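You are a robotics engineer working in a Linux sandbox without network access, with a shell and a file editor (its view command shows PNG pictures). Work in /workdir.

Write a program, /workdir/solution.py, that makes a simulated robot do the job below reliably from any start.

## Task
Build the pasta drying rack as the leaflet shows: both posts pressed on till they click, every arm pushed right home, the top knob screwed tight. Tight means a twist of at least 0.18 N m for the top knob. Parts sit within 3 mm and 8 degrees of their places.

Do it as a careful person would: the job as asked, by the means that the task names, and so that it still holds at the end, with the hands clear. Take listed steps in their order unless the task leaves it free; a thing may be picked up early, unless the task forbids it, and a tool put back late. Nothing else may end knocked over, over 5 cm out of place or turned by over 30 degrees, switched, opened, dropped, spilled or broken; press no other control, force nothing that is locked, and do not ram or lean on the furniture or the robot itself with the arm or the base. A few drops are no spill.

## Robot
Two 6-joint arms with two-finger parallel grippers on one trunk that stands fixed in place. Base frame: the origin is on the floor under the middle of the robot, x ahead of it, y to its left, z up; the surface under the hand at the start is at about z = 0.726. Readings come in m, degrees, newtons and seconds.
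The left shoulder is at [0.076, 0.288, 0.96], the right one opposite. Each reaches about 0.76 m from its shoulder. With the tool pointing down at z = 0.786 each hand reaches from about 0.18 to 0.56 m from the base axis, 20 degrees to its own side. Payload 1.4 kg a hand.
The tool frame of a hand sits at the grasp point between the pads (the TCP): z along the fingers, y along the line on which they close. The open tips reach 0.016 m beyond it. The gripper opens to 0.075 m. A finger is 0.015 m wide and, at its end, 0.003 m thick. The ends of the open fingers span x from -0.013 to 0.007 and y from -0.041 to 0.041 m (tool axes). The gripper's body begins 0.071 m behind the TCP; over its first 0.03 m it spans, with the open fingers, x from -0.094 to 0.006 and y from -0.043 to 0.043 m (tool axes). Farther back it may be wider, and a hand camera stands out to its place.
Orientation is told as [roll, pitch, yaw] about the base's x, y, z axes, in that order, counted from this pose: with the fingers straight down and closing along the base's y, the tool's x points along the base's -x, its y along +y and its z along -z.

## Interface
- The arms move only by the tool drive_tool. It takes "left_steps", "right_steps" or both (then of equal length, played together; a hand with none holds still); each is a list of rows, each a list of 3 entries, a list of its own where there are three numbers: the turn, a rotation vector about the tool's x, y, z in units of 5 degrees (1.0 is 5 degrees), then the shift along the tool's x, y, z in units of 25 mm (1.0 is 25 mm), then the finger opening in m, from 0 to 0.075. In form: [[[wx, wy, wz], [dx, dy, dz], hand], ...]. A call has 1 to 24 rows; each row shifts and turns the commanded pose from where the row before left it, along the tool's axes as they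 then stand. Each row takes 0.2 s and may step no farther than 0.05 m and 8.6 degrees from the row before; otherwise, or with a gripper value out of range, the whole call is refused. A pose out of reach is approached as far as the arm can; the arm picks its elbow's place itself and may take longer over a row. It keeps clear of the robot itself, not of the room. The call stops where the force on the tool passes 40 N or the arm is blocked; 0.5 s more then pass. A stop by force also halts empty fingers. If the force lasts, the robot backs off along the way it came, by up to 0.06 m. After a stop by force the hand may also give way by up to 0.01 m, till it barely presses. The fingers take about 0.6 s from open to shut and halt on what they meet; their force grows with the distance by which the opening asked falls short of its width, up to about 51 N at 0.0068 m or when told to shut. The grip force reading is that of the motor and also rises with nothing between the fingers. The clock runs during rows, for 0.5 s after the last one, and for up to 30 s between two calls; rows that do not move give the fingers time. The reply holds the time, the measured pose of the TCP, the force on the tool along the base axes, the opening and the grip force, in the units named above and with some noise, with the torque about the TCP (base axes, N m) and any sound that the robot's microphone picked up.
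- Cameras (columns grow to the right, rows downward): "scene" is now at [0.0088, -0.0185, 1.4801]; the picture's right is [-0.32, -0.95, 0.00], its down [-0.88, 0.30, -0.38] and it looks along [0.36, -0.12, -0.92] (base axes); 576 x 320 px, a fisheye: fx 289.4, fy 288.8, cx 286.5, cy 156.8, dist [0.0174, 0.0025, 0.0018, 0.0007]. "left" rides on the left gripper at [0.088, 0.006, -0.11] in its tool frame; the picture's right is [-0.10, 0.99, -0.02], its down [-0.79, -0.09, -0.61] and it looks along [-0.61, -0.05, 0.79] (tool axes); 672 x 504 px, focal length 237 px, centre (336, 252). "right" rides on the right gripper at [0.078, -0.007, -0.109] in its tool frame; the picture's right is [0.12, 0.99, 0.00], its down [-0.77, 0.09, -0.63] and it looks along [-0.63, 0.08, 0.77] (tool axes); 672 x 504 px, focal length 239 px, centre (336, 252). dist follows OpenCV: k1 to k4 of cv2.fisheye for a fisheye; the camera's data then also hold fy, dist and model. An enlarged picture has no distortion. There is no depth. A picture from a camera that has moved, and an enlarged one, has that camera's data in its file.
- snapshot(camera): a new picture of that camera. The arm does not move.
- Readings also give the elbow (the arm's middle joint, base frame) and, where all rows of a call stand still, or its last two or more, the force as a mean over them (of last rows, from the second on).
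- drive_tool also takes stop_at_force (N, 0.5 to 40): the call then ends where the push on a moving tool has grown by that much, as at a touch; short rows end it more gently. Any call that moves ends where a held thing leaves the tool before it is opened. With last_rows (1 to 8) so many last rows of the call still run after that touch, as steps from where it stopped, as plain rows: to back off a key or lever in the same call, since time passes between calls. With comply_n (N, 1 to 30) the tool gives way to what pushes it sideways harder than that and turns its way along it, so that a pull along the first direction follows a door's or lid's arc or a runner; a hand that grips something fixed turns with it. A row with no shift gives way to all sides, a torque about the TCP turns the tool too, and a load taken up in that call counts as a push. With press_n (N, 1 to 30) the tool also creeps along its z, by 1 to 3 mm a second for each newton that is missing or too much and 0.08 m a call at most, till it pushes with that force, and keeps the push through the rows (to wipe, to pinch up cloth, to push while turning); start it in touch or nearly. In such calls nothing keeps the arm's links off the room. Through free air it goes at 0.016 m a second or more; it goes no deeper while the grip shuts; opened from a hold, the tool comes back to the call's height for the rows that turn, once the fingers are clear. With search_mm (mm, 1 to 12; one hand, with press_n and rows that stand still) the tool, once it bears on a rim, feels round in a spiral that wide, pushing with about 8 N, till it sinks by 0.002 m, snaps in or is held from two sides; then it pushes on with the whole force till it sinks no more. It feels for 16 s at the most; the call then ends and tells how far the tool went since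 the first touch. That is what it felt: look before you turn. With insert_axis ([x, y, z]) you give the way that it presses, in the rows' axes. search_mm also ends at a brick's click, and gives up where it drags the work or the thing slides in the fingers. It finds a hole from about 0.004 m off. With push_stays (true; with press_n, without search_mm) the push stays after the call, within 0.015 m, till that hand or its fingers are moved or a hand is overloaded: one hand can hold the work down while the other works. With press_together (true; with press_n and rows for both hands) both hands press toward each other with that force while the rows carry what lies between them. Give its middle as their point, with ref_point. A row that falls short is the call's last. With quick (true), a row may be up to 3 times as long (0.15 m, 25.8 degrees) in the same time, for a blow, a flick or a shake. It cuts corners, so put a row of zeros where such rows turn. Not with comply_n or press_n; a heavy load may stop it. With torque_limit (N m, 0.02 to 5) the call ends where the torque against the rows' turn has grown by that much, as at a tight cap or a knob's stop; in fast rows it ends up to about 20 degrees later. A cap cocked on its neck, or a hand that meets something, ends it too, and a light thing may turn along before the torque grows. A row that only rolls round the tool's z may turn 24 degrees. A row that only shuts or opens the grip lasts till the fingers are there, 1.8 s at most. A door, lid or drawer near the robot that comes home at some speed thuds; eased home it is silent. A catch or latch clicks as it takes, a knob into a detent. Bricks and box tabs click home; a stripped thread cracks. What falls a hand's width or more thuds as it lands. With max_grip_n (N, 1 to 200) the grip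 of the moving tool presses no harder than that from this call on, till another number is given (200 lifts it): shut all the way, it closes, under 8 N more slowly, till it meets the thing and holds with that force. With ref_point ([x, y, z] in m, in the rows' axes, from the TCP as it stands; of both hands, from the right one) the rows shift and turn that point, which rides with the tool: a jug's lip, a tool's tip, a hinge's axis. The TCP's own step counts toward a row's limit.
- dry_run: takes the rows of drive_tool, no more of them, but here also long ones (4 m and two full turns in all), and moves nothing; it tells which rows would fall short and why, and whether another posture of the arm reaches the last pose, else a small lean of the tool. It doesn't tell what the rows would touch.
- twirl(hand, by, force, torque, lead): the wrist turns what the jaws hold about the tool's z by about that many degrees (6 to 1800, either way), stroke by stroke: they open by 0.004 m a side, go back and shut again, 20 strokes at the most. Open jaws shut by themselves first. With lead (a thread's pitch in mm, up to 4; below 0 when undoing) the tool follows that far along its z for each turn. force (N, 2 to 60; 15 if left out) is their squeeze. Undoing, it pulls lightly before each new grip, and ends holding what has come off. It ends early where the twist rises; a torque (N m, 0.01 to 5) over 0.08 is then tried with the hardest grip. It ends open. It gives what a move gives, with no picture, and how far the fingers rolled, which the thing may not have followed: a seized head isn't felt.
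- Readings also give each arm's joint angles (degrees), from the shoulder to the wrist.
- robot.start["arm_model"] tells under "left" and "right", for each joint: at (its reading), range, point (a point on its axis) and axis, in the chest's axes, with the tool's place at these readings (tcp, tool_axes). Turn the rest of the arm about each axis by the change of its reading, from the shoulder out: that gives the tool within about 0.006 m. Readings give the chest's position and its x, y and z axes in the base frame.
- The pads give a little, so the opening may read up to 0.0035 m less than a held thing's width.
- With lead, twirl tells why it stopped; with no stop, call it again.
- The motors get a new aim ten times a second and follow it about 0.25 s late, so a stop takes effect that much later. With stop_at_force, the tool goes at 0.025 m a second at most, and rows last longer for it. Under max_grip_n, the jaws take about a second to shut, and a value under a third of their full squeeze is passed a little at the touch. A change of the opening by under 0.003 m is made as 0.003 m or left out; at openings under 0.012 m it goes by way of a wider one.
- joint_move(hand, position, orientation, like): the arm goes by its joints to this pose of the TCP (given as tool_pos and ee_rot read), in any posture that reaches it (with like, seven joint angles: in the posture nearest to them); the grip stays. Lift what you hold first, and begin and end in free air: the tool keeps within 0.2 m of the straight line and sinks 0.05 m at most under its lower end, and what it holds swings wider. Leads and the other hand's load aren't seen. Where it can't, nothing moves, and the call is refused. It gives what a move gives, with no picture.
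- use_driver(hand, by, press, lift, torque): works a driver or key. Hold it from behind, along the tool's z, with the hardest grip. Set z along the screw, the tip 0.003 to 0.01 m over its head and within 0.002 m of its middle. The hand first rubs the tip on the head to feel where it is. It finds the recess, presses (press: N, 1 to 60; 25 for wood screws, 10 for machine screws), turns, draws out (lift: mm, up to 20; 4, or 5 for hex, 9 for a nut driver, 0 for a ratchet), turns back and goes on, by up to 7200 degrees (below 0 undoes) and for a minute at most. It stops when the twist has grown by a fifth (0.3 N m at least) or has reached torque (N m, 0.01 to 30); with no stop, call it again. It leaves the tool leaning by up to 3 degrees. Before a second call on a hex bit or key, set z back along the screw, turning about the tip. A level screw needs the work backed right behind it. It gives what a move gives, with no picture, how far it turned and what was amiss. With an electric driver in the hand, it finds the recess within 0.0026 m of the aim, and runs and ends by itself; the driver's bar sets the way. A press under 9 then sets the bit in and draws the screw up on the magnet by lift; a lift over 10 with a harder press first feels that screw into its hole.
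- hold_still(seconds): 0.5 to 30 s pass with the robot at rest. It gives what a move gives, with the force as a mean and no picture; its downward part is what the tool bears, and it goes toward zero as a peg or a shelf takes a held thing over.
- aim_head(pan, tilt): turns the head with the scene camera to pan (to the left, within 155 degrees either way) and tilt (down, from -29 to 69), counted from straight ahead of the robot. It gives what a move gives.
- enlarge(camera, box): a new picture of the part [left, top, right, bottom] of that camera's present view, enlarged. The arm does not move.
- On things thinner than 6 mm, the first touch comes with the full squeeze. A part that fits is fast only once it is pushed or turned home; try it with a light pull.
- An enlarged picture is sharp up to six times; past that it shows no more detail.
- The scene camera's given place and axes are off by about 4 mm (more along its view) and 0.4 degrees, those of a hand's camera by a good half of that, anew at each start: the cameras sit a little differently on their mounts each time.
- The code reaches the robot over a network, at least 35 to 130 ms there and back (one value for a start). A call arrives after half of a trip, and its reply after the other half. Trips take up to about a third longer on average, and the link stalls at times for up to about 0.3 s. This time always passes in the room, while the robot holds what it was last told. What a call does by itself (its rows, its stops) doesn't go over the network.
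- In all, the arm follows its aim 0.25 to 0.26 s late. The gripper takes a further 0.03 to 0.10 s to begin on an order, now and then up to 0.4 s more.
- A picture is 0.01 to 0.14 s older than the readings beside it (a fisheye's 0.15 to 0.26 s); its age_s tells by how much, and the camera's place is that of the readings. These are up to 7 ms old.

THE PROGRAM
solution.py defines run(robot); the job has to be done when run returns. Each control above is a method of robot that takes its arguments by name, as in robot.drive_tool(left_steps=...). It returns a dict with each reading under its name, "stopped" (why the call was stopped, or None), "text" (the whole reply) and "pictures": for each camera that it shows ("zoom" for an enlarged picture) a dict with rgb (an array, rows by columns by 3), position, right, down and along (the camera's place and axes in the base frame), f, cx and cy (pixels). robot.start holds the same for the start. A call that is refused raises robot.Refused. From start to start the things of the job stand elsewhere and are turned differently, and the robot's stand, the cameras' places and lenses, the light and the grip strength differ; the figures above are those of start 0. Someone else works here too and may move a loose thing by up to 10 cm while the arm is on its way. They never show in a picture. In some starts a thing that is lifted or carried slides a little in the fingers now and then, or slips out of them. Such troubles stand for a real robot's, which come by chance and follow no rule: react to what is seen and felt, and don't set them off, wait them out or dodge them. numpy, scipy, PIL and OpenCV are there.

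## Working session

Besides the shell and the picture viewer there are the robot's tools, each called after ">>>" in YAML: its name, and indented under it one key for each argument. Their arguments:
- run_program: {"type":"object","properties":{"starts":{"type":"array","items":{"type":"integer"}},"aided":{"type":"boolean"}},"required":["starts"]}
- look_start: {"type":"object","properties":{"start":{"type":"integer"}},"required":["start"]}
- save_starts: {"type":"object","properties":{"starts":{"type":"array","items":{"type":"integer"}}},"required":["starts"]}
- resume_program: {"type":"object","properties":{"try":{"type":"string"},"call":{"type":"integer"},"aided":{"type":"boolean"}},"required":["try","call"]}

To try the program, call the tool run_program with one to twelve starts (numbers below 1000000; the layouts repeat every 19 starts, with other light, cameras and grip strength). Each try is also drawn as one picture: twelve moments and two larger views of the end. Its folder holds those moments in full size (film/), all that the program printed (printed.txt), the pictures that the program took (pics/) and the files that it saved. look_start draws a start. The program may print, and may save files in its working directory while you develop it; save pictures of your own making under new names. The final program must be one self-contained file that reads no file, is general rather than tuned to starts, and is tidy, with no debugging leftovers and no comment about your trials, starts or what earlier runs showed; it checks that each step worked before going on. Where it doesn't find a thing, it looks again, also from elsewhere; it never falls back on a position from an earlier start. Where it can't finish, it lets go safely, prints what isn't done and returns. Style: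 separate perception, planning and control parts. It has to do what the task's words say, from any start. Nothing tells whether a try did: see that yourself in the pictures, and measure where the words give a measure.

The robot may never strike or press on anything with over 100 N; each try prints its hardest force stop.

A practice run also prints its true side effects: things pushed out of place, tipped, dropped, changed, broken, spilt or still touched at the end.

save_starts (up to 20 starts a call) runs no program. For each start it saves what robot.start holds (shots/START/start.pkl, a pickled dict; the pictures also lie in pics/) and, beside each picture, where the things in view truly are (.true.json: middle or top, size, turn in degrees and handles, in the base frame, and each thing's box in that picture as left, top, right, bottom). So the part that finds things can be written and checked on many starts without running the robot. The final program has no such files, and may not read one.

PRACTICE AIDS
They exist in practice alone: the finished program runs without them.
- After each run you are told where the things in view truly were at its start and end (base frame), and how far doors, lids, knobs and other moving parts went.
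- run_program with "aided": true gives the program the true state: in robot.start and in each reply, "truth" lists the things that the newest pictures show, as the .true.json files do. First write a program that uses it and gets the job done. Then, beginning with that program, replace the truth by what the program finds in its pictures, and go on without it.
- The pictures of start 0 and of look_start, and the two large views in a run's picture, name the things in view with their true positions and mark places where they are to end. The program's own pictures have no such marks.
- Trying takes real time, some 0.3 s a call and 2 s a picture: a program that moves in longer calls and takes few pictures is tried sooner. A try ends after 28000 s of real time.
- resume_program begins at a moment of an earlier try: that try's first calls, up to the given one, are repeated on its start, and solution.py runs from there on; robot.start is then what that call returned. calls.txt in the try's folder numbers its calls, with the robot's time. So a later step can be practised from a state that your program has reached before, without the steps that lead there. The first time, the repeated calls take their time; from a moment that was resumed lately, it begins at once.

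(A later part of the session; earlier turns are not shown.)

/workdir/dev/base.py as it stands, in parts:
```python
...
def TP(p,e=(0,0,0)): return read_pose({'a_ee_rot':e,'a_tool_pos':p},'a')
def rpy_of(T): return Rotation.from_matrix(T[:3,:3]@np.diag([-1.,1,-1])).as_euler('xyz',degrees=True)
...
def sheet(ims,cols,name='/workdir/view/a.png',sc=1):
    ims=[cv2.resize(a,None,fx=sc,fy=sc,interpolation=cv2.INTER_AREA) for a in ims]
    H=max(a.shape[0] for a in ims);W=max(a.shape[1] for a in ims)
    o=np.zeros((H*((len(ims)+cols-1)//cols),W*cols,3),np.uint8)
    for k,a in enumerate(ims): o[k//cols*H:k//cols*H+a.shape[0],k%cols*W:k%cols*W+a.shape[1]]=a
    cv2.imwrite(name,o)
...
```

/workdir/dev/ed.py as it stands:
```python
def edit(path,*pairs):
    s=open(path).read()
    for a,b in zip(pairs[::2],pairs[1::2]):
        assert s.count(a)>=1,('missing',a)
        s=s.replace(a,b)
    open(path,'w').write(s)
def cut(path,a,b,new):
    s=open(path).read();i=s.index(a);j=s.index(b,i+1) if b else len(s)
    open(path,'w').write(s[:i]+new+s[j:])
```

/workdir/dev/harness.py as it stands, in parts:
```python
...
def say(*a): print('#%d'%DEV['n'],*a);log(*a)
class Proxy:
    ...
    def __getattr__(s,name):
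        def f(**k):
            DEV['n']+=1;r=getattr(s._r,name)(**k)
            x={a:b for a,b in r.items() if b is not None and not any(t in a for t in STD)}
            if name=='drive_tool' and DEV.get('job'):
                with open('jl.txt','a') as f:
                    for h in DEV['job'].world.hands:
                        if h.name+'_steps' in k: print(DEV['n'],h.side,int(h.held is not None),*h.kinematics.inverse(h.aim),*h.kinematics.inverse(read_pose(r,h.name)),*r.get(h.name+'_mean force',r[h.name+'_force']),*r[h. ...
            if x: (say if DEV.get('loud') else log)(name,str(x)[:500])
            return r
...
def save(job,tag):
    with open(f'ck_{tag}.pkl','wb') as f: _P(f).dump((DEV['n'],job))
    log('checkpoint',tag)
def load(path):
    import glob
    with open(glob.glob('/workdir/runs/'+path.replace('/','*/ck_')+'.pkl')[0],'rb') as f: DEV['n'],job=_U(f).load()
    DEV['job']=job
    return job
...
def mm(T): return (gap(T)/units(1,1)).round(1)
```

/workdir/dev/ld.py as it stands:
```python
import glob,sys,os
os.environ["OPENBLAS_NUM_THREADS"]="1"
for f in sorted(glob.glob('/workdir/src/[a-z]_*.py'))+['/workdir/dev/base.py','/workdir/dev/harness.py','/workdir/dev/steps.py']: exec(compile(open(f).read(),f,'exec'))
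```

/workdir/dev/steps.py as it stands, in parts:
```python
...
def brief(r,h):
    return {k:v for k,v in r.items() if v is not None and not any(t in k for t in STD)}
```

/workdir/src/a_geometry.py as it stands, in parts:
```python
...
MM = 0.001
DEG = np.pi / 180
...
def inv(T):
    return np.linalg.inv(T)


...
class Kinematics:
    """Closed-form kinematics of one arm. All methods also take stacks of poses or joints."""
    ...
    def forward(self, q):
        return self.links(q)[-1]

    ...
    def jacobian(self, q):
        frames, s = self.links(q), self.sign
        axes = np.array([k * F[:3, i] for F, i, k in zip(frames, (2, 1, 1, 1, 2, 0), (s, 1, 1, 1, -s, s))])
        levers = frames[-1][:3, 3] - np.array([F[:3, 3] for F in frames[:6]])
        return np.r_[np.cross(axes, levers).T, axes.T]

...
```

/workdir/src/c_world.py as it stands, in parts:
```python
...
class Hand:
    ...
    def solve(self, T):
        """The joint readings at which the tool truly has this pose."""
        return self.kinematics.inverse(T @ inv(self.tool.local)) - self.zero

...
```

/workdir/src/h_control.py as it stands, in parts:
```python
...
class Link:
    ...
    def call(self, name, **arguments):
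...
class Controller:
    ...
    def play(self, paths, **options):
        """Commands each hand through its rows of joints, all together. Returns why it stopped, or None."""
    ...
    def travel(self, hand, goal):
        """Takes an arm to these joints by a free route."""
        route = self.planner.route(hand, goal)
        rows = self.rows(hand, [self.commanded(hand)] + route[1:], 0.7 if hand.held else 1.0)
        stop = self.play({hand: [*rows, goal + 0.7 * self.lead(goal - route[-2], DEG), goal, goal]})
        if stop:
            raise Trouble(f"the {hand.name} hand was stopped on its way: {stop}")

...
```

>>> resume_program:
  try: "011_start0"
  call: 40

```text
start 0: the program ran to its end; ended at 509 s after 110 calls; force stops 0; side effects: none; picture: runs/016_start0/film.png
truly, at the start (base frame, m): rack foot middle [0.36, -0.001, 0.751], turned -114.0 degrees; six-sided hub middle [0.606, -0.023, 0.743], turned -156.0 degrees; drying arm middle [0.446, 0.141, 0.749], turned 167.0 degrees; drying arm middle [0.455, 0.178, 0.749], turned 167.0 degrees; drying arm middle [0.464, 0.216, 0.749], turned 167.0 degrees; drying arm middle [0.473, 0.254, 0.749], turned 167.0 degrees; drying arm middle [0.482, 0.292, 0.749], turned 167.0 degrees; drying arm middle [0.491, 0.329, 0.749], turned 167.0 degrees; six-sided hub middle [0.503, -0.329, 0.747], turned -67.0 degrees; drying arm middle [0.377, -0.147, 0.749], turned 167.0 degrees; drying arm middle [0.368, -0.185, 0.749], turned 167.0 degrees; drying arm middle [0.359, -0.222, 0.749], turned 167.0 degrees; drying arm middle [0.35, -0.26, 0.749], turned 167.0 degrees; drying arm middle [0.341, -0.298, 0.749], turned 167.0 degrees; drying arm middle [0.332, -0.336, 0.749], turned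 167.0 degrees; long post middle [0.524, -0.03, 0.748], turned 167.0 degrees
truly, at the end (base frame, m): rack foot middle [0.36, -0.001, 0.751], turned -114.0 degrees; six-sided hub middle [0.606, -0.023, 0.743], turned -156.0 degrees; drying arm middle [0.446, 0.141, 0.749], turned 167.0 degrees; drying arm middle [0.455, 0.178, 0.749], turned 167.0 degrees; drying arm middle [0.464, 0.216, 0.749], turned 167.0 degrees; drying arm middle [0.473, 0.254, 0.749], turned 167.0 degrees; drying arm middle [0.482, 0.292, 0.749], turned 167.0 degrees; drying arm middle [0.491, 0.329, 0.749], turned 167.0 degrees; six-sided hub middle [0.503, -0.329, 0.747], turned -67.0 degrees; drying arm middle [0.377, -0.147, 0.749], turned 167.0 degrees; drying arm middle [0.368, -0.185, 0.749], turned 167.0 degrees; drying arm middle [0.359, -0.222, 0.749], turned 167.0 degrees; drying arm middle [0.35, -0.26, 0.749], turned 167.0 degrees; drying arm middle [0.341, -0.298, 0.749], turned 167.0 degrees; drying arm middle [0.332, -0.336, 0.749], turned 167.0 degrees; long post middle [0.524, -0.03, 0.748], turned 167.0 degrees
#41 [ 13.088  15.389  98.91   55.81   54.985 -74.435]
#42 [15.336 32.373 90.703 56.133 91.603 13.458]
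#48 1 1.3 l mean [-0.16 -0.06  0.37  0.09  0.3   0.04] sd [0.18 0.46 0.15 0.17 0.28 0.1 ]
#48 1 1.3 r mean [-0.02 -0.02  0.05  0.26 -0.17 -0.24] sd [0.2  0.32 0.18 0.23 0.25 0.23]
#54 1 1.8 l mean [-0.13  0.15  0.16  0.22  0.18 -0.15] sd [0.17 0.27 0.3  0.12 0.26 0.12]
#54 1 1.8 r mean [ 0.04 -0.01  0.12  0.09  0.1  -0.18] sd [0.15 0.3  0.11 0.16 0.2  0.29]
#60 1 2.6 l mean [-0.01  0.46 -0.16  0.26  0.27 -0.12] sd [0.08 0.25 0.27 0.2  0.1  0.11]
#60 1 2.6 r mean [-0.05  0.34  0.11  0.11  0.11 -0.1 ] sd [0.18 0.2  0.18 0.13 0.09 0.16]
#66 1 3.3 l mean [-0.02  0.38  0.06  0.14  0.19 -0.13] sd [0.1  0.08 0.13 0.2  0.1  0.08]
#66 1 3.3 r mean [-0.17  0.28  0.3  -0.1   0.01 -0.21] sd [0.11 0.07 0.22 0.16 0.04 0.1 ]
#72 2 1.3 l mean [-0.01  0.54 -0.19  0.16  0.18 -0.08] sd [0.07 0.13 0.22 0.22 0.07 0.07]
#72 2 1.3 r mean [-0.17  0.29  0.36 -0.02  0.06 -0.17] sd [0.11 0.2  0.12 0.17 0.05 0.13]
#78 2 1.8 l mean [ 0.15  0.67 -0.31  0.21  0.16  0.  ] sd [0.11 0.09 0.14 0.11 0.08 0.21]
#78 2 1.8 r mean [-0.07  0.14  0.31 -0.14  0.14 -0.22] sd [0.1  0.06 0.18 0.11 0.04 0.09]
#84 2 2.6 l mean [ 0.17  0.7  -0.41  0.13  0.13  0.04] sd [0.09 0.16 0.2  0.13 0.09 0.1 ]
#84 2 2.6 r mean [-0.2   0.14  0.54 -0.31  0.2  -0.56] sd [0.16 0.15 0.17 0.19 0.05 0.19]
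#90 3 1.3 l mean [ 0.36  0.67 -0.43  0.02  0.18  0.24] sd [0.06 0.14 0.16 0.18 0.07 0.11]
#90 3 1.3 r mean [-0.51  0.16  0.42 -0.2   0.22 -0.79] sd [0.14 0.17 0.16 0.09 0.09 0.08]
#96 3 1.8 l mean [ 0.41  0.84 -0.67  0.13  0.3   0.36] sd [0.1  0.18 0.15 0.12 0.09 0.13]
#96 3 1.8 r mean [-0.41  0.17  0.4  -0.31  0.25 -0.75] sd [0.07 0.18 0.11 0.09 0.07 0.12]
#102 3 2.6 l mean [ 0.4   0.75 -0.58 -0.14  0.15  0.66] sd [0.11 0.28 0.28 0.13 0.06 0.1 ]
#102 3 2.6 r mean [-0.63  0.43  0.59 -0.47  0.37 -0.99] sd [0.09 0.14 0.25 0.08 0.07 0.19]
```

```bash
cd /workdir && python -c "
import numpy as np
np.set_printoptions(precision=2,suppress=True,linewidth=190,sign=' ',floatmode='fixed')
print(np.load('runs/016_start0/pulse.npy'))"
```

```text
[[ 1.00  0.60  0.14  0.03 -0.25 -0.03  0.06  0.18 -0.22  0.01 -0.04  0.03  0.09 -0.52]
 [ 1.00 -0.60  0.00  0.00  0.00  0.00  0.00  0.00 -0.54 -0.05  0.11 -0.08 -0.01 -0.84]
 [ 1.00  0.80  0.22  0.01 -0.15  0.05 -0.09  0.39 -0.36 -0.02  0.03  0.00  0.19 -0.46]
 [ 1.00 -0.80  0.17 -0.03  0.02 -0.03  0.01  0.08 -0.60  0.14  0.53 -0.31 -0.08 -1.00]
 [ 1.00  1.00  0.21  0.06 -0.00  0.00 -0.02  0.46 -0.44 -0.01  0.07 -0.06  0.19 -0.74]
 [ 1.00 -1.00  0.17 -0.03  0.02 -0.00 -0.00  0.31 -0.53 -0.06  0.02 -0.00 -0.00 -0.93]
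 [ 1.00  1.20  0.11  0.18 -0.19  0.10 -0.04  0.53 -0.48 -0.00  0.03 -0.05  0.10 -0.78]
 [ 1.00 -1.20  0.04 -0.07  0.09 -0.17  0.04  0.11 -0.67  0.01  0.17 -0.12 -0.02 -0.87]
 [ 1.00  1.40  0.25  0.27 -0.44  0.07  0.01  0.58 -0.32  0.02 -0.03 -0.00  0.20 -0.62]
 [ 1.00 -1.40  0.05 -0.01  0.02 -0.04  0.01  0.06 -0.74  0.03  0.07 -0.04  0.09 -1.14]
 [ 1.00  1.70  0.43  0.26 -0.35 -0.01  0.01  0.74 -0.35  0.27 -0.14  0.06  0.38 -0.75]
 [ 1.00 -1.70  0.23 -0.04  0.01 -0.13  0.04  0.27 -0.69  0.05  0.37 -0.17  0.09 -1.09]
 [ 1.00  2.00  0.50  0.94 -1.03  0.19  0.15  0.77 -0.37  0.05  0.05 -0.13  0.30 -0.67]
 [ 1.00 -2.00  0.24  0.01  0.06 -0.95  0.07  0.35 -0.86 -0.05  0.74 -0.27 -0.00 -1.26]
 [ 1.00  2.50  0.61  1.21 -0.70 -0.01  0.31  1.06 -0.35  0.48 -0.14 -0.10  0.51 -0.85]
 [ 1.00 -2.50  0.18  0.02  0.02 -0.54 -0.03  0.09 -0.75  0.14  0.76 -0.20  0.14 -1.35]
 [ 2.00  0.60  0.36  0.13 -0.11  0.01 -0.06  0.77 -0.58 -0.01  0.00 -0.07  0.23 -0.99]
 [ 2.00 -0.60  0.22  0.00  0.05 -0.09  0.00  0.20 -0.59 -0.01  0.05 -0.11  0.03 -1.00]
 [ 2.00  0.80  0.38  0.10 -0.07 -0.07  0.07  0.83 -0.45 -0.02 -0.01  0.04  0.23 -0.95]
 [ 2.00 -0.80  0.05 -0.04  0.01 -0.01  0.01  0.06 -0.79 -0.08  0.12 -0.23  0.12 -1.09]
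 [ 2.00  1.00  0.37  0.44 -0.44  0.02  0.04  0.71 -0.55 -0.01  0.07 -0.07  0.23 -1.05]
 [ 2.00 -1.00  0.03  0.02  0.01 -0.52 -0.02  0.20 -0.83  0.11 -0.11 -0.02  0.14 -1.14]
 [ 2.00  1.20  0.29  0.54 -0.37  0.12  0.05  0.59 -0.59  0.37 -0.03 -0.06  0.37 -0.80]
 [ 2.00 -1.20  0.08  0.04 -0.07 -0.36 -0.05  0.03 -0.76 -0.00  0.01 -0.24  0.11 -1.17]
 [ 2.00  1.40  0.54  0.50 -0.60 -0.10  0.12  0.97 -0.32  0.34 -0.00 -0.23  0.66 -0.84]
 [ 2.00 -1.40  0.26  0.02  0.04 -0.38 -0.10  0.29 -0.75  0.07  0.17 -0.28  0.05 -1.16]
 [ 2.00  1.70  0.29  1.12 -1.20  0.19  0.32  0.78 -0.39  0.74 -0.43  0.06  0.64 -0.91]
 [ 2.00 -1.70  0.19  0.02  0.01 -0.14 -0.07  0.12 -0.85 -0.07  0.24 -0.30 -0.06 -1.35]
 [ 2.00  2.00  0.26  1.61 -1.77  0.65  0.36  0.66 -0.32  1.16 -0.88  0.02  0.94 -0.65]
 [ 2.00 -2.00  0.04 -0.03 -0.12 -0.37 -0.44  0.18 -0.70  0.08  0.29 -0.08 -0.14 -1.30]
 [ 2.00  2.50  0.39  1.92 -2.21  0.98  0.69  0.79 -0.22  1.38 -0.97  0.05  1.10 -0.45]
 [ 2.00 -2.50  0.19 -0.20  0.40 -0.71 -0.56  0.19 -0.93 -0.60  0.71 -0.91 -0.30 -1.85]
 [ 4.00  0.60  0.24 -0.01 -0.08  0.02 -0.05  0.64 -0.35  0.00 -0.03 -0.08  0.02 -0.76]
 [ 4.00 -0.60  0.03 -0.05  0.08 -0.12  0.03  0.16 -0.64 -0.12  0.16 -0.19  0.03 -1.05]
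 [ 4.00  0.80  0.26  0.03 -0.12  0.01 -0.05  0.67 -0.51  0.42 -0.42  0.20  0.35 -0.72]
 [ 4.00 -0.80  0.06 -0.01 -0.01 -0.12  0.06  0.12 -0.50 -0.03  0.13 -0.25  0.03 -1.01]
 [ 4.00  1.00  0.21  0.52 -0.93  0.37  0.04  0.70 -0.26  0.01 -0.04  0.04  0.28 -0.68]
 [ 4.00 -1.00  0.01 -0.01  0.02 -0.04 -0.01  0.18 -0.76 -0.06  0.13 -0.40  0.08 -1.19]
 [ 4.00  1.20  0.25  0.89 -1.45  0.54  0.13  0.73 -0.34  0.74 -1.07  0.09  0.51 -0.78]
 [ 4.00 -1.20  0.09  0.06 -0.13 -0.29 -0.03  0.08 -0.63  0.06 -0.06 -0.02  0.10 -1.15]
 [ 4.00  1.40  0.23  0.82 -0.83  0.17  0.15  0.63 -0.31  0.65 -0.92  0.01  0.73 -0.77]
 [ 4.00 -1.40  0.05  0.02  0.03 -0.08 -0.24  0.11 -0.59 -0.06  0.11 -0.30  0.10 -1.12]
 [ 4.00  1.70  0.45  1.20 -1.73  0.69  0.55  1.04 -0.34  0.96 -0.90  0.04  0.81 -0.81]
 [ 4.00 -1.70  0.08  0.00  0.04 -0.20 -0.23 -0.14 -0.67 -0.01  0.59 -0.81 -0.30 -1.47]
 [ 4.00  2.00  0.44  1.62 -2.12  1.04  0.80  0.91 -0.27  1.42 -1.42  0.41  0.88 -0.63]
 [ 4.00 -2.00  0.10  0.09 -0.67 -0.00 -0.55 -0.15 -0.91  0.09  0.55 -0.67 -0.35 -1.79]
 [ 4.00  2.50  0.35  2.28 -2.25  0.61  1.07  1.09 -0.33  1.78 -1.50  0.35  0.93 -0.48]
 [ 4.00 -2.50  0.24 -0.28  0.16 -0.80 -0.61  0.11 -0.95 -0.35  0.42 -0.81 -0.40 -1.97]]
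```

```bash
cd /workdir && cat > dev/k3.py <<'EOF'
exec(open('dev/ld.py').read())
d=np.loadtxt(glob.glob(f'runs/{sys.argv[1]}*/jl.txt')[0])
def plot(series,W=640,H=150,lim=2):
    im=np.full((H,W,3),255,np.uint8)
    for v in np.arange(-lim,lim+.1,1): cv2.line(im,(0,int(H/2-v*H/2/lim)),(W,int(H/2-v*H/2/lim)),(200,200,200) if v else (0,0,0))
    for y,col in zip(series,[(255,0,0),(0,0,255),(0,160,0)]):
        p=np.c_[np.linspace(0,W,len(y)),H/2-y*H/2/lim].astype(np.int32);cv2.polylines(im,[p],False,col,1,cv2.LINE_AA)
    return im
ims={}
for s,name in ((1,'left'),(-1,'right')):
    k=Kinematics(name,(0,0,0.96));r=d[d[:,1]==s]
    e=(r[:,3:9]-r[:,9:15]);tau=-np.array([k.jacobian(x[9:15]).T@x[15:21] for x in r])
    for j in range(6):
        K=np.polyfit(np.diff(e[:,j]),np.diff(tau[:,j]),1)[0];print(name,j,'K %.1f corr %.2f'%(K,np.corrcoef(np.diff(e[:,j]),np.diff(tau[:,j]))[0,1]))
        K=[80,80,80,10,10,10][j]
        ims[j,-s]=plot([e[:,j]/DEG,tau[:,j]/K/DEG,(tau[:,j]/K-e[:,j])/DEG])
sheet([ims[k] for k in sorted(ims)],2)
EOF
python dev/k3.py 016
```

```text
left 0 K 8.0 corr 0.08
left 1 K -21.7 corr -0.54
left 2 K 64.0 corr 0.75
left 3 K -56.8 corr -0.62
left 4 K 3.6 corr 0.19
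left 5 K -0.7 corr -0.05
right 0 K 45.3 corr 0.73
right 1 K -22.3 corr -0.48
right 2 K 58.5 corr 0.69
right 3 K -43.7 corr -0.44
right 4 K -3.4 corr -0.23
right 5 K 2.9 corr 0.35
```

View /workdir/view/a.png

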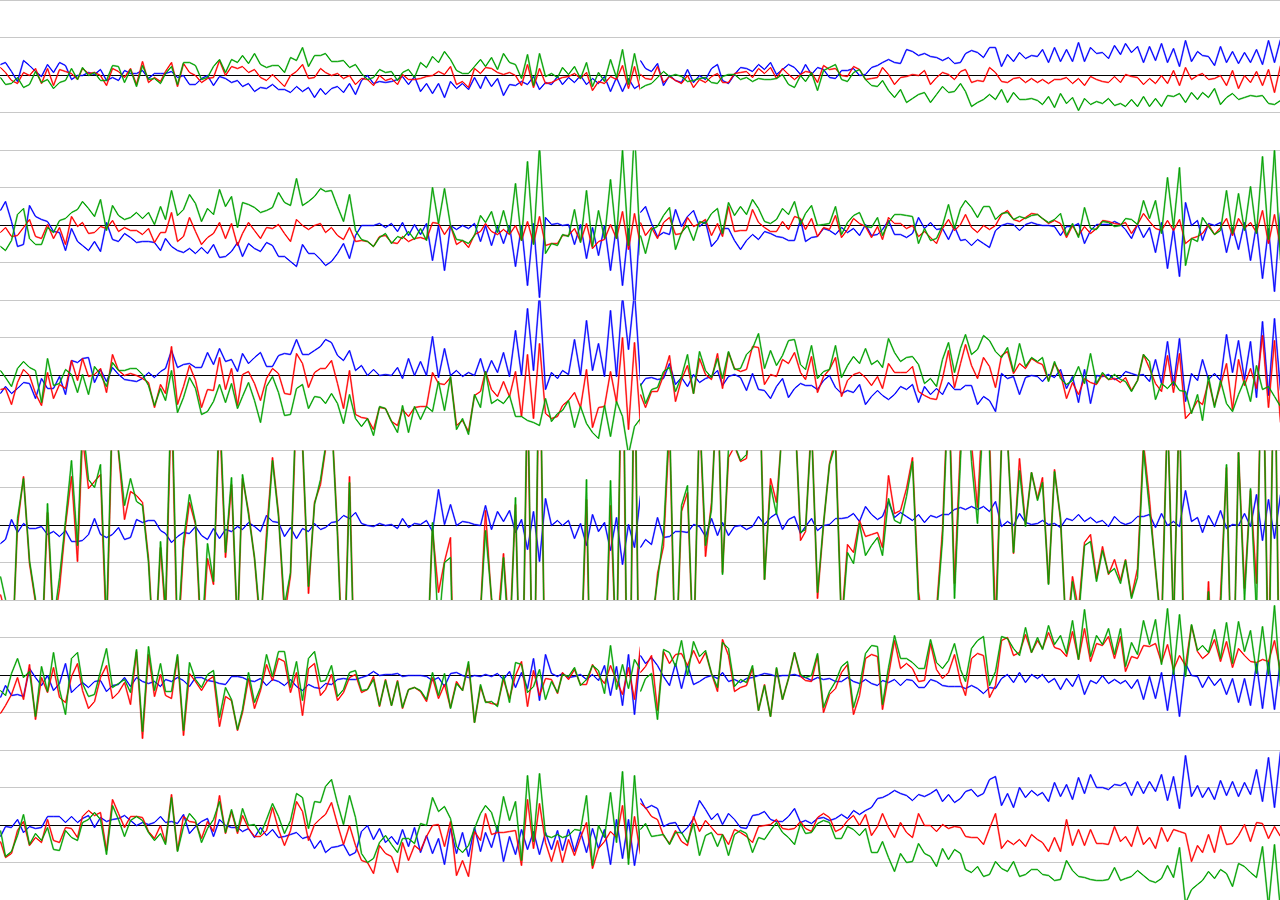

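```bash
cd /workdir && cat > dev/k4.py <<'EOF'
exec(open('dev/ld.py').read())
np.set_printoptions(precision=2,suppress=True,linewidth=190,sign=' ',floatmode='fixed')
d=np.loadtxt(glob.glob(f'runs/{sys.argv[1]}*/jl.txt')[0])
for s,name in ((1,'left'),(-1,'right')):
    k=Kinematics(name,(0,0,0.96));r=d[d[:,1]==s][2:]
    e=np.diff(r[:,3:9]-r[:,9:15],axis=0)/DEG;w=np.diff(r[:,15:21],axis=0)
    A=np.linalg.lstsq(e,w,rcond=None)[0].T
    print(name,'res',(w-e@A.T).std(0)/1.414,'of',w.std(0)/1.414)
    J=k.jacobian(r[:,9:15].mean(0))
    print(np.c_[A,np.zeros(6),-inv(J.T)*np.array([80,80,80,10,10,10])*DEG,np.zeros(6),-J.T@A/DEG])
EOF
python dev/k4.py 016
```

```text
left res [ 1.22  0.48  0.57  0.02  0.03  0.02] of [ 2.19  0.80  0.84  0.04  0.04  0.03]
[[  2.91  -2.30   2.58   1.93  -1.46   1.22   0.00   1.01  -5.25   7.07  -0.31   0.02   0.15   0.00  37.99  -3.46  14.81   3.44  -1.12   7.30]
 [  0.51   0.85  -0.41  -0.68   0.68   0.01   0.00   3.68   0.74  -0.86  -0.29   0.08   0.55   0.00  32.29  20.74  46.64  15.91 -17.37   1.85]
 [  1.43   1.27   2.09   0.39  -0.74  -0.15   0.00  -0.00   0.98   4.32  -0.66  -0.00   0.00   0.00  63.63 -20.48  73.72  43.32 -36.58  19.46]
 [  0.03   0.01   0.01  -0.02  -0.10   0.02   0.00  -0.59  -0.20   0.62  -0.07  -0.18  -0.05   0.00  36.21 -32.03  37.12  32.44 -21.93  18.47]
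 [  0.02   0.02   0.01  -0.07   0.02  -0.06   0.00   0.16  -1.19   1.66  -0.23   0.05   0.01   0.00  -9.91   3.43   2.40   1.61   1.96  -5.69]
 [  0.03   0.00  -0.01  -0.01  -0.03  -0.07   0.00  -0.05   0.57  -0.81   0.15  -0.03  -0.22   0.00   5.29  -6.63   6.21   7.70  -2.90   8.23]]
right res [ 1.23  0.43  0.45  0.02  0.03  0.03] of [ 1.91  0.52  0.59  0.04  0.03  0.04]
[[  1.32  -2.80   2.20   0.84   0.12   0.79   0.00   0.54  -4.96   8.07  -0.38  -0.00   0.07   0.00  47.70  -0.64   2.32  -2.53  -8.08 -17.50]
 [ -2.13  -0.40   0.21   0.13   0.48   0.82   0.00  -3.44  -0.84   1.36  -0.09   0.00  -0.43   0.00 -10.11  11.40  31.00  -6.04  -5.99  21.10]
 [ -0.91   1.57   0.88  -0.76  -0.44   0.85   0.00  -0.00   2.00   2.70  -0.59   0.00  -0.00   0.00   9.85 -37.37  51.34  10.96   0.22  25.30]
 [  0.00  -0.01  -0.01   0.02   0.11  -0.04   0.00   0.57   0.23  -0.28   0.04   0.17   0.07   0.00  16.80 -43.26  27.72  16.57   5.14   9.06]
 [ -0.02   0.00   0.01  -0.05  -0.01   0.01   0.00   0.09  -1.28   1.82  -0.24   0.03   0.01   0.00 -21.40  -1.13  -2.17   1.17  10.76   3.86]
 [ -0.02   0.02  -0.01   0.04  -0.02   0.05   0.00  -0.16   0.07  -0.11   0.02  -0.00   0.16   0.00   4.55   1.88  -0.55   1.63  -2.72   1.22]]
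```

```bash
cd /workdir && cat > dev/t.py <<'EOF'
def run(robot):
    Proxy(robot);job=load('011/cal');w=job.world;c=job.control
    L,R=w.hands
    c.travel(R,R.solve(TP((0.40,-0.25,0.9),(0,0,0))))
    def go(row,n):
        T=R.reading
        for i in range(n): job.link.call('drive_tool',right_steps=[[row[:3],row[3:],0.075]]*24)
        say(row,n,mm(inv(T)@R.reading))
    go([0,0,0,0,0.02,0],1)
    go([0,0,0,0,0.004,0],8)
    go([0,0,0,0,0.006,0],4)
    go([0,0,0,0,0.014,0],4)
    go([0,0,0,0,0.0004,0],20)
    go([0,0,0.03,0,0,0],1)
    go([0,0,0.004,0,0,0],8)
    go([0,0,0.006,0,0,0],8)
EOF
dev/mk
```

```text
(no output)
```

>>> resume_program:
  try: "011_start0"
  call: 40

```text
start 0: the program ran to its end; ended at 371 s after 55 calls; force stops 0; side effects: none; picture: runs/017_start0/film.png
truly, at the start (base frame, m): rack foot middle [0.36, -0.001, 0.751], turned -114.0 degrees; six-sided hub middle [0.606, -0.023, 0.743], turned -156.0 degrees; drying arm middle [0.446, 0.141, 0.749], turned 167.0 degrees; drying arm middle [0.455, 0.178, 0.749], turned 167.0 degrees; drying arm middle [0.464, 0.216, 0.749], turned 167.0 degrees; drying arm middle [0.473, 0.254, 0.749], turned 167.0 degrees; drying arm middle [0.482, 0.292, 0.749], turned 167.0 degrees; drying arm middle [0.491, 0.329, 0.749], turned 167.0 degrees; six-sided hub middle [0.503, -0.329, 0.747], turned -67.0 degrees; drying arm middle [0.377, -0.147, 0.749], turned 167.0 degrees; drying arm middle [0.368, -0.185, 0.749], turned 167.0 degrees; drying arm middle [0.359, -0.222, 0.749], turned 167.0 degrees; drying arm middle [0.35, -0.26, 0.749], turned 167.0 degrees; drying arm middle [0.341, -0.298, 0.749], turned 167.0 degrees; drying arm middle [0.332, -0.336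, 0.749], turned 167.0 degrees; long post middle [0.524, -0.03, 0.748], turned 167.0 degrees
truly, at the end (base frame, m): rack foot middle [0.36, -0.001, 0.751], turned -114.0 degrees; six-sided hub middle [0.606, -0.023, 0.743], turned -156.0 degrees; drying arm middle [0.446, 0.141, 0.749], turned 167.0 degrees; drying arm middle [0.455, 0.178, 0.749], turned 167.0 degrees; drying arm middle [0.464, 0.216, 0.749], turned 167.0 degrees; drying arm middle [0.473, 0.254, 0.749], turned 167.0 degrees; drying arm middle [0.482, 0.292, 0.749], turned 167.0 degrees; drying arm middle [0.491, 0.329, 0.749], turned 167.0 degrees; six-sided hub middle [0.503, -0.329, 0.747], turned -67.0 degrees; drying arm middle [0.377, -0.147, 0.749], turned 167.0 degrees; drying arm middle [0.368, -0.185, 0.749], turned 167.0 degrees; drying arm middle [0.359, -0.222, 0.749], turned 167.0 degrees; drying arm middle [0.35, -0.26, 0.749], turned 167.0 degrees; drying arm middle [0.341, -0.298, 0.749], turned 167.0 degrees; drying arm middle [0.332, -0.336, 0.749], turned 167.0 degrees; long post middle [0.524, -0.03, 0.748], turned 167.0 degrees
#42 [0, 0, 0, 0, 0.02, 0] 1 [ 0.6  9.6 -0.1  0.  -0.1  0.3]
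#50 [0, 0, 0, 0, 0.004, 0] 8 [ 0.3 19.6 -0.5 -0.2 -0.2 -0.2]
#54 [0, 0, 0, 0, 0.006, 0] 4 [ 0.3 11.1  0.1  0.  -0.1  0. ]
#58 [0, 0, 0, 0, 0.014, 0] 4 [-1.7 36.4  0.5 -0.1 -0.3  0. ]
#78 [0, 0, 0, 0, 0.0004, 0] 20 [-0.   0.2 -0.1 -0.   0.  -0. ]
#79 [0, 0, 0.03, 0, 0, 0] 1 [-1.5  2.4  0.1  0.1  0.   3.4]
#87 [0, 0, 0.004, 0, 0, 0] 8 [-0.6  1.5  0.1 -0.  -0.1  3.7]
#95 [0, 0, 0.006, 0, 0, 0] 8 [-0.4  2.3  0.2  0.   0.1  5.4]
```

```bash
cd /workdir && cat > dev/t.py <<'EOF'
def run(robot):
    Proxy(robot);job=load('011/cal');w=job.world;c=job.control
    L,R=w.hands;rng=np.random.default_rng(1)
    base={L:L.solve(TP((0.40,0.16,0.93),(0,-35,-90))),R:R.solve(TP((0.40,-0.2,0.86),(0,0,0)))}
    for h in base: c.travel(h,base[h])
    def sync(h,q):
        T=h.kinematics.forward(q)
        r=job.link.call('joint_move',hand=h.name,position=T[:3,3].tolist(),orientation=rpy_of(T).tolist(),like=np.insert(q/DEG,2,0).tolist());h.aim=T
        return r
    for k in range(4):
        for h in base:
            q=h.joints;t=job.link.reply['time_s'];r=sync(h,q);say(r['time_s']-t,(h.joints-q)/DEG,h.force,brief(r,h))
    f=np.array([0.33,1.05,0.95,0.65,0.75,0.58])*DEG
    data=[]
    for k in range(360):
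        q={h:h.joints for h in base}
        if k%4==0:
            for h in base: sync(h,q[h])
        q={h:h.joints for h in base};hold=1+(k//6)%2;j=k%6
        a={h:np.eye(6)[j]*rng.uniform(0.8,3.0 if hold==1 else 2.3)*np.sign(base[h][j]-q[h][j]+rng.normal(0,1*DEG)) for h in base}
        c.play({h:[q[h]]+[q[h]+a[h]*f]*hold+[q[h]]*2 for h in base})
        for h in base: data.append([h.side,hold,j,a[h][j]*f[j]/DEG,*((h.joints-q[h])/DEG)])
    np.save('pulse.npy',data)
EOF
dev/mk; cat > dev/k5.py <<'EOF'
exec(open('dev/ld.py').read())
d=np.load(glob.glob(f'runs/{sys.argv[1]}*/pulse.npy')[0]);ims=[]
for s in (1,-1):
  for j in range(6):
    im=np.full((300,420,3),255,np.uint8);r=d[(d[:,0]==s)&(d[:,2]==j)];sx=200/np.abs(r[:,3]).max();sy=100
    for v in np.arange(-3,3.1,0.5):
        cv2.line(im,(int(210+v*sx),0),(int(210+v*sx),300),(210,210,210) if v else (0,0,0));cv2.line(im,(0,int(150+v*sy)),(420,int(150+v*sy)),(210,210,210) if v else (0,0,0))
    for x in r:
        cv2.circle(im,(int(210+x[3]*sx),int(150-x[4+j]*sy)),3,(255,0,0) if x[1]==1 else (0,0,255),-1)
        o=np.delete(x[4:],j);cv2.circle(im,(int(210+x[3]*sx),int(150-o[np.abs(o).argmax()]*sy)),1,(0,160,0),-1)
    cv2.putText(im,'%s J%d'%('LR'[s<0],j+1),(5,15),0,0.5,(0,0,0));ims.append(im)
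sheet(ims,3)
EOF
```

```text
(no output)
```

>>> resume_program:
  try: "011_start0"
  call: 40

```text
start 0: the program ran to its end; ended at 770 s after 550 calls; force stops 0; side effects: none; picture: runs/018_start0/film.png
truly, at the start (base frame, m): rack foot middle [0.36, -0.001, 0.751], turned -114.0 degrees; six-sided hub middle [0.606, -0.023, 0.743], turned -156.0 degrees; drying arm middle [0.446, 0.141, 0.749], turned 167.0 degrees; drying arm middle [0.455, 0.178, 0.749], turned 167.0 degrees; drying arm middle [0.464, 0.216, 0.749], turned 167.0 degrees; drying arm middle [0.473, 0.254, 0.749], turned 167.0 degrees; drying arm middle [0.482, 0.292, 0.749], turned 167.0 degrees; drying arm middle [0.491, 0.329, 0.749], turned 167.0 degrees; six-sided hub middle [0.503, -0.329, 0.747], turned -67.0 degrees; drying arm middle [0.377, -0.147, 0.749], turned 167.0 degrees; drying arm middle [0.368, -0.185, 0.749], turned 167.0 degrees; drying arm middle [0.359, -0.222, 0.749], turned 167.0 degrees; drying arm middle [0.35, -0.26, 0.749], turned 167.0 degrees; drying arm middle [0.341, -0.298, 0.749], turned 167.0 degrees; drying arm middle [0.332, -0.336, 0.749], turned 167.0 degrees; long post middle [0.524, -0.03, 0.748], turned 167.0 degrees
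truly, at the end (base frame, m): rack foot middle [0.36, -0.001, 0.751], turned -114.0 degrees; six-sided hub middle [0.606, -0.023, 0.743], turned -156.0 degrees; drying arm middle [0.446, 0.141, 0.749], turned 167.0 degrees; drying arm middle [0.455, 0.178, 0.749], turned 167.0 degrees; drying arm middle [0.464, 0.216, 0.749], turned 167.0 degrees; drying arm middle [0.473, 0.254, 0.749], turned 167.0 degrees; drying arm middle [0.482, 0.292, 0.749], turned 167.0 degrees; drying arm middle [0.491, 0.329, 0.749], turned 167.0 degrees; six-sided hub middle [0.503, -0.329, 0.747], turned -67.0 degrees; drying arm middle [0.377, -0.147, 0.749], turned 167.0 degrees; drying arm middle [0.368, -0.185, 0.749], turned 167.0 degrees; drying arm middle [0.359, -0.222, 0.749], turned 167.0 degrees; drying arm middle [0.35, -0.26, 0.749], turned 167.0 degrees; drying arm middle [0.341, -0.298, 0.749], turned 167.0 degrees; drying arm middle [0.332, -0.336, 0.749], turned 167.0 degrees; long post middle [0.524, -0.03, 0.748], turned 167.0 degrees
#43 0.7999999999999972 [-0.019 -0.021 -0.02   0.019  0.109  0.078] [-0.5  0.4  0.2] {}
#44 0.7000000000000028 [-0.075 -0.085  0.109 -0.048 -0.098 -0.075] [0.2 0.2 0.7] {}
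#45 0.7999999999999972 [ 0.007 -0.047  0.037  0.005  0.001  0.009] [-0.6  0.2  0.5] {}
#46 0.7999999999999972 [-0.005 -0.097  0.136 -0.137  0.022 -0.005] [ 0.2 -0.3  0. ] {}
#47 0.7999999999999972 [0. 0. 0. 0. 0. 0.] [-0.1  0.2  0.4] {}
#48 0.7999999999999972 [0. 0. 0. 0. 0. 0.] [-0.8  0.4 -0.3] {}
#49 0.7000000000000028 [0. 0. 0. 0. 0. 0.] [ 0.1 -0.3 -0.1] {}
#50 0.7999999999999972 [0. 0. 0. 0. 0. 0.] [ 0.6 -0.6 -0.4] {}
```

```bash
cd /workdir && python dev/k5.py 018
```

```text
(no output)
```

View /workdir/view/a.png

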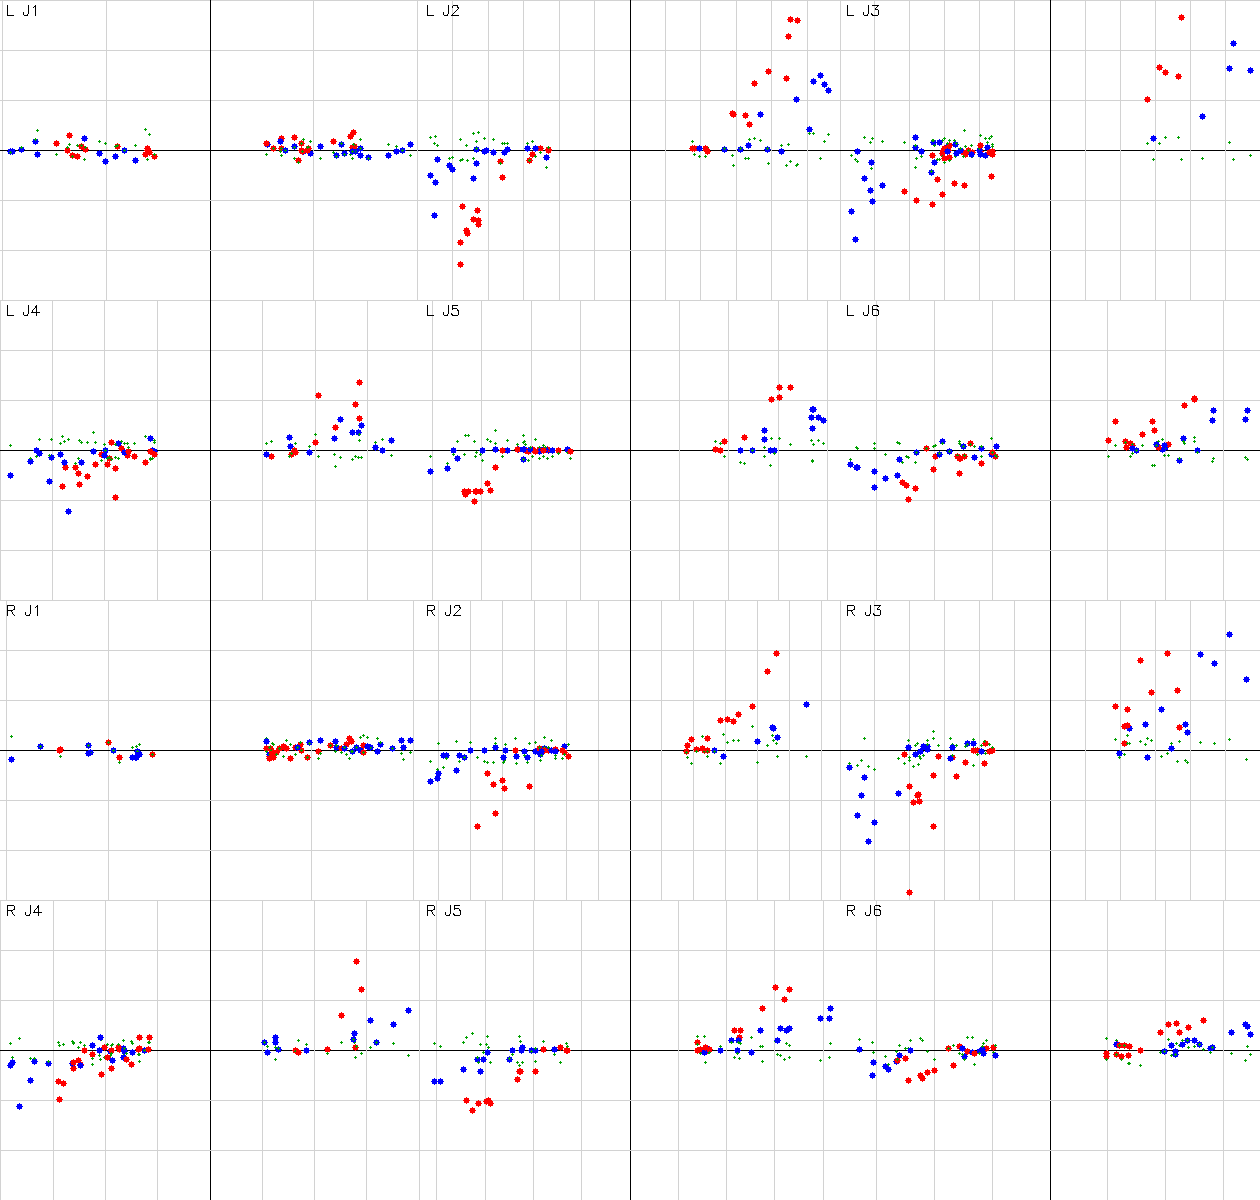

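```bash
cd /workdir && python - <<'EOF'
exec(open('dev/ed.py').read())
edit('dev/harness.py',"*r[h.name+'_ft_torque'],file=f)","*r[h.name+'_ft_torque'],*np.delete(r[h.name+'_joint angles'],2),*r['chest position'],*np.ravel(r['chest axes']),file=f)")
EOF
cat > dev/t.py <<'EOF'
def run(robot):
    Proxy(robot);job=load('011/cal');w=job.world;c=job.control
    L,R=w.hands;rng=np.random.default_rng(1)
    base={L:L.solve(TP((0.40,0.16,0.93),(0,-35,-90))),R:R.solve(TP((0.40,-0.2,0.86),(0,0,0)))}
    for h in base: c.travel(h,base[h])
    f=np.array([0.33,1.05,0.95,0.65,0.75,0.58])*DEG;s=np.array([1,1,-1,1,1,1])
    for b,nb,nf in ((1.0,2,3),(1.6,3,3)):
        for k in range(9):
            tg={h:base[h]+rng.normal(0,0.15,6)*DEG*(k>4) for h in base}
            c.play({h:[tg[h]-(f+b*DEG)*s]*nb+[tg[h]+f*s]*nf+[tg[h]] for h in base})
            say(b,*[((h.reading-h.kinematics.forward(tg[h]))[:3,3]/MM).round(1) for h in base],*[((h.joints-tg[h])/DEG).round(1) for h in base])
EOF
dev/mk
```

```text
(no output)
```

>>> resume_program:
  try: "011_start0"
  call: 40

```text
start 0: the program ran to its end; ended at 120 s after 20 calls; force stops 0; side effects: none; picture: runs/019_start0/film.png
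truly, at the start (base frame, m): rack foot middle [0.36, -0.001, 0.751], turned -114.0 degrees; six-sided hub middle [0.606, -0.023, 0.743], turned -156.0 degrees; drying arm middle [0.446, 0.141, 0.749], turned 167.0 degrees; drying arm middle [0.455, 0.178, 0.749], turned 167.0 degrees; drying arm middle [0.464, 0.216, 0.749], turned 167.0 degrees; drying arm middle [0.473, 0.254, 0.749], turned 167.0 degrees; drying arm middle [0.482, 0.292, 0.749], turned 167.0 degrees; drying arm middle [0.491, 0.329, 0.749], turned 167.0 degrees; six-sided hub middle [0.503, -0.329, 0.747], turned -67.0 degrees; drying arm middle [0.377, -0.147, 0.749], turned 167.0 degrees; drying arm middle [0.368, -0.185, 0.749], turned 167.0 degrees; drying arm middle [0.359, -0.222, 0.749], turned 167.0 degrees; drying arm middle [0.35, -0.26, 0.749], turned 167.0 degrees; drying arm middle [0.341, -0.298, 0.749], turned 167.0 degrees; drying arm middle [0.332, -0.336, 0.749], turned 167.0 degrees; long post middle [0.524, -0.03, 0.748], turned 167.0 degrees
truly, at the end (base frame, m): rack foot middle [0.36, -0.001, 0.751], turned -114.0 degrees; six-sided hub middle [0.606, -0.023, 0.743], turned -156.0 degrees; drying arm middle [0.446, 0.141, 0.749], turned 167.0 degrees; drying arm middle [0.455, 0.178, 0.749], turned 167.0 degrees; drying arm middle [0.464, 0.216, 0.749], turned 167.0 degrees; drying arm middle [0.473, 0.254, 0.749], turned 167.0 degrees; drying arm middle [0.482, 0.292, 0.749], turned 167.0 degrees; drying arm middle [0.491, 0.329, 0.749], turned 167.0 degrees; six-sided hub middle [0.503, -0.329, 0.747], turned -67.0 degrees; drying arm middle [0.377, -0.147, 0.749], turned 167.0 degrees; drying arm middle [0.368, -0.185, 0.749], turned 167.0 degrees; drying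 arm middle [0.359, -0.222, 0.749], turned 167.0 degrees; drying arm middle [0.35, -0.26, 0.749], turned 167.0 degrees; drying arm middle [0.341, -0.298, 0.749], turned 167.0 degrees; drying arm middle [0.332, -0.336, 0.749], turned 167.0 degrees; long post middle [0.524, -0.03, 0.748], turned 167.0 degrees
#43 1.0 [-2.3  0.8  0.1] [ 1.2 -1.7  0.7] [-0.  -0.5  0.6 -0.  -0.  -0. ] [-0.3 -0.2  0.2 -0.3  0.  -0.4]
#44 1.0 [-0.9 -0.4  0.2] [ 1.8 -2.2 -0.2] [ 0.1 -0.1  0.1  0.1  0.1  0.2] [-0.4  0.1 -0.1 -0.2 -0.1 -0.5]
#45 1.0 [ 0.2 -0.   1. ] [ 2.1 -1.5  0.4] [ 0.   0.2 -0.5  0.6  0.  -0.1] [-0.3  0.2 -0.4  0.  -0.  -0.4]
#46 1.0 [0.3 0.5 0.5] [ 1.9 -1.4  0.6] [-0.1  0.3 -0.5  0.6  0.  -0.2] [-0.3 -0.  -0.2 -0.1 -0.1 -0.4]
#47 1.0 [ 0.7  0.8 -0.2] [ 0.3 -1.3  0.5] [-0.1  0.2 -0.3  0.3  0.1 -0.1] [-0.2 -0.2  0.2 -0.2 -0.1 -0.3]
#48 1.0 [0.5 0.8 0. ] [-0.4 -1.3  0.6] [-0.1  0.3 -0.4  0.5 -0.1 -0.3] [-0.1 -0.4  0.5 -0.3  0.  -0.3]
#49 1.0 [-0.2  2.1  0.3] [-1.2 -1.4  0.7] [-0.4  0.1 -0.3  0.6 -0.1 -0.5] [-0.1 -0.7  0.8 -0.5  0.  -0.3]
#50 1.0 [-1.1  0.8 -1. ] [ 0.1 -1.2  1.6] [-0.1 -0.   0.2  0.  -0.   0. ] [-0.2 -0.4  0.2 -0.1 -0.1 -0.3]
#51 1.0 [ 0.6  0.6 -0. ] [-2.2 -2.1 -0.3] [-0.2  0.3 -0.3  0.3 -0.2  0. ] [-0.2 -0.5  0.8 -0.3 -0.  -0.4]
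#52 1.6 [-1.   0.2 -0.2] [ 0.6 -1.9  1.1] [-0.   0.   0.   0.3 -0.1 -0.1] [-0.4 -0.3  0.1 -0.1 -0.2 -0.4]
#53 1.6 [-1.2  1.  -1.9] [-0.3  0.2  0.3] [-0.3  0.1  0.4  0.  -0.4 -0.4] [-0.  -0.3  0.3 -0.3 -0.1 -0. ]
#54 1.6 [ 0.3  0.7 -1.6] [-0.7  0.2  0.7] [-0.1  0.2  0.1 -0.1 -0.  -0.2] [ 0.  -0.3  0.3 -0.1 -0.2 -0.2]
#55 1.6 [-0.1  0.6 -0. ] [-0.3  0.5  0.8] [-0.2  0.1 -0.1  0.3 -0.3 -0.4] [ 0.  -0.2  0.1 -0.  -0.2 -0.1]
#56 1.6 [-0.8 -0.  -0.9] [1.2 1.  1.1] [ 0.   0.1  0.   0.2 -0.1 -0.2] [ 0.1  0.2 -0.5  0.3 -0.1 -0. ]
#57 1.6 [-1.1 -0.4 -0.9] [1.2 0.6 1. ] [-0.1  0.1  0.2  0.  -0.4 -0.1] [ 0.  -0.1 -0.1 -0.1 -0.1 -0.2]
#58 1.6 [ 0.2  0.3 -2.4] [ 1.  -0.1  1.1] [-0.2  0.4  0.1 -0.1 -0.3 -0.4] [-0.1 -0.  -0.3  0.1 -0.2 -0.2]
#59 1.6 [-0.4  0.5 -1.2] [ 0.1 -0.2  1.4] [-0.2  0.1  0.2 -0.  -0.3 -0.4] [-0.  -0.3  0.1 -0.  -0.1 -0.1]
#60 1.6 [-0.7  0.7 -1.4] [ 0.  -1.  -0.6] [-0.2  0.1  0.2  0.1 -0.3 -0.4] [-0.1 -0.2  0.4 -0.4  0.  -0.3]
```

```bash
cd /workdir && python -c "
exec(open('dev/ld.py').read())
d=np.loadtxt('runs/017_start0/jl.txt');k=Kinematics('right',(0,0,.96))
for r in d[1:42]: print(int(r[0]),(k.forward(r[9:15])[:3,3]*1e3).round(1),r[15:18])
d=np.loadtxt('runs/019_start0/jl.txt')
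print((d[:,9:15]/DEG-d[:,21:27]).mean(0),(d[:,9:15]/DEG-d[:,21:27]).std(0),d[:,27:].std(0)*1e3,d[:,27:30].mean(0)*1e3)
"
```

```text
42 [ 404.3 -241.1  899.9] [-4.4 -1.6  0.5]
43 [ 404.  -237.7  900.3] [-4.3  0.3 -0.2]
44 [ 403.7 -235.5  900.1] [-6.  -1.6 -0.7]
45 [ 403.2 -233.1  900. ] [-4.2 -1.7 -0.7]
46 [ 403.9 -231.4  900.6] [-3.4 -1.6 -1.2]
47 [ 403.3 -229.1  900.5] [-5.5 -2.3 -0.7]
48 [ 403.1 -226.8  900.4] [-5.1 -1.8 -1.3]
49 [ 402.5 -224.   900.4] [-5.7 -2.1 -1.4]
50 [ 403.3 -221.5  900. ] [-5.5 -2.8 -1.8]
51 [ 403.  -219.1  899.8] [-5.8 -2.3 -0.6]
52 [ 402.6 -217.1  900.1] [-5.4 -2.  -0.6]
53 [ 402.9 -214.2  899.5] [-4.4 -1.6 -0.6]
54 [ 402.6 -210.4  899.7] [-7.4 -2.8 -1.3]
55 [ 403.1 -201.9  899.9] [-5.4 -3.1 -2.3]
56 [ 403.4 -191.9  899.2] [-6.8 -2.8 -2. ]
57 [ 402.8 -182.3  898.6] [-5.8 -3.  -1.4]
58 [ 403.  -174.   898.7] [-6.5 -3.1 -1.1]
59 [ 402.9 -173.9  898.7] [-6.13 -3.09 -1.28]
60 [ 402.9 -173.9  898.7] [-6.14 -3.07 -1.31]
61 [ 402.9 -173.9  898.7] [-6.15 -3.11 -1.29]
62 [ 403.  -173.9  898.7] [-6.12 -3.15 -1.29]
63 [ 403.  -173.9  898.7] [-6.11 -3.12 -1.5 ]
64 [ 403.  -173.9  898.8] [-6.12 -3.19 -1.36]
65 [ 403.  -173.9  898.8] [-6.09 -3.14 -1.41]
66 [ 403.  -173.9  898.8] [-6.03 -3.   -1.36]
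67 [ 403.  -173.9  898.8] [-5.89 -3.14 -1.34]
68 [ 403.  -173.9  898.8] [-6.08 -3.21 -1.31]
69 [ 403.  -173.8  898.8] [-6.16 -3.15 -1.44]
70 [ 403.  -173.8  898.8] [-6.08 -3.17 -1.42]
71 [ 403.  -173.8  898.8] [-6.1  -2.97 -1.3 ]
72 [ 403.  -173.8  898.8] [-6.05 -3.01 -1.27]
73 [ 403.  -173.8  898.8] [-6.   -3.1  -1.52]
74 [ 403.  -173.8  898.8] [-6.12 -3.01 -1.4 ]
75 [ 403.  -173.8  898.8] [-6.1  -3.06 -1.32]
76 [ 403.  -173.8  898.8] [-6.03 -2.92 -1.52]
77 [ 403.  -173.8  898.8] [-6.02 -3.1  -1.31]
78 [ 403.  -173.8  898.8] [-6.01 -3.02 -1.42]
79 [ 404.4 -171.3  898.7] [-2.1 -1.2 -0.3]
80 [ 404.6 -171.2  898.6] [-3.9 -1.5 -0.9]
81 [ 404.6 -171.4  898.7] [-2.7 -1.1 -0.4]
82 [ 404.7 -171.1  898.7] [-2.4 -0.8  0.2]
[-0.005  0.031 -0.038  0.007 -0.003 -0.   ] [0.036 0.043 0.061 0.06  0.046 0.047] [0. 0. 0. 0. 0. 0. 0. 0. 0. 0. 0. 0.] [ -0.2   0.  960. ]
```

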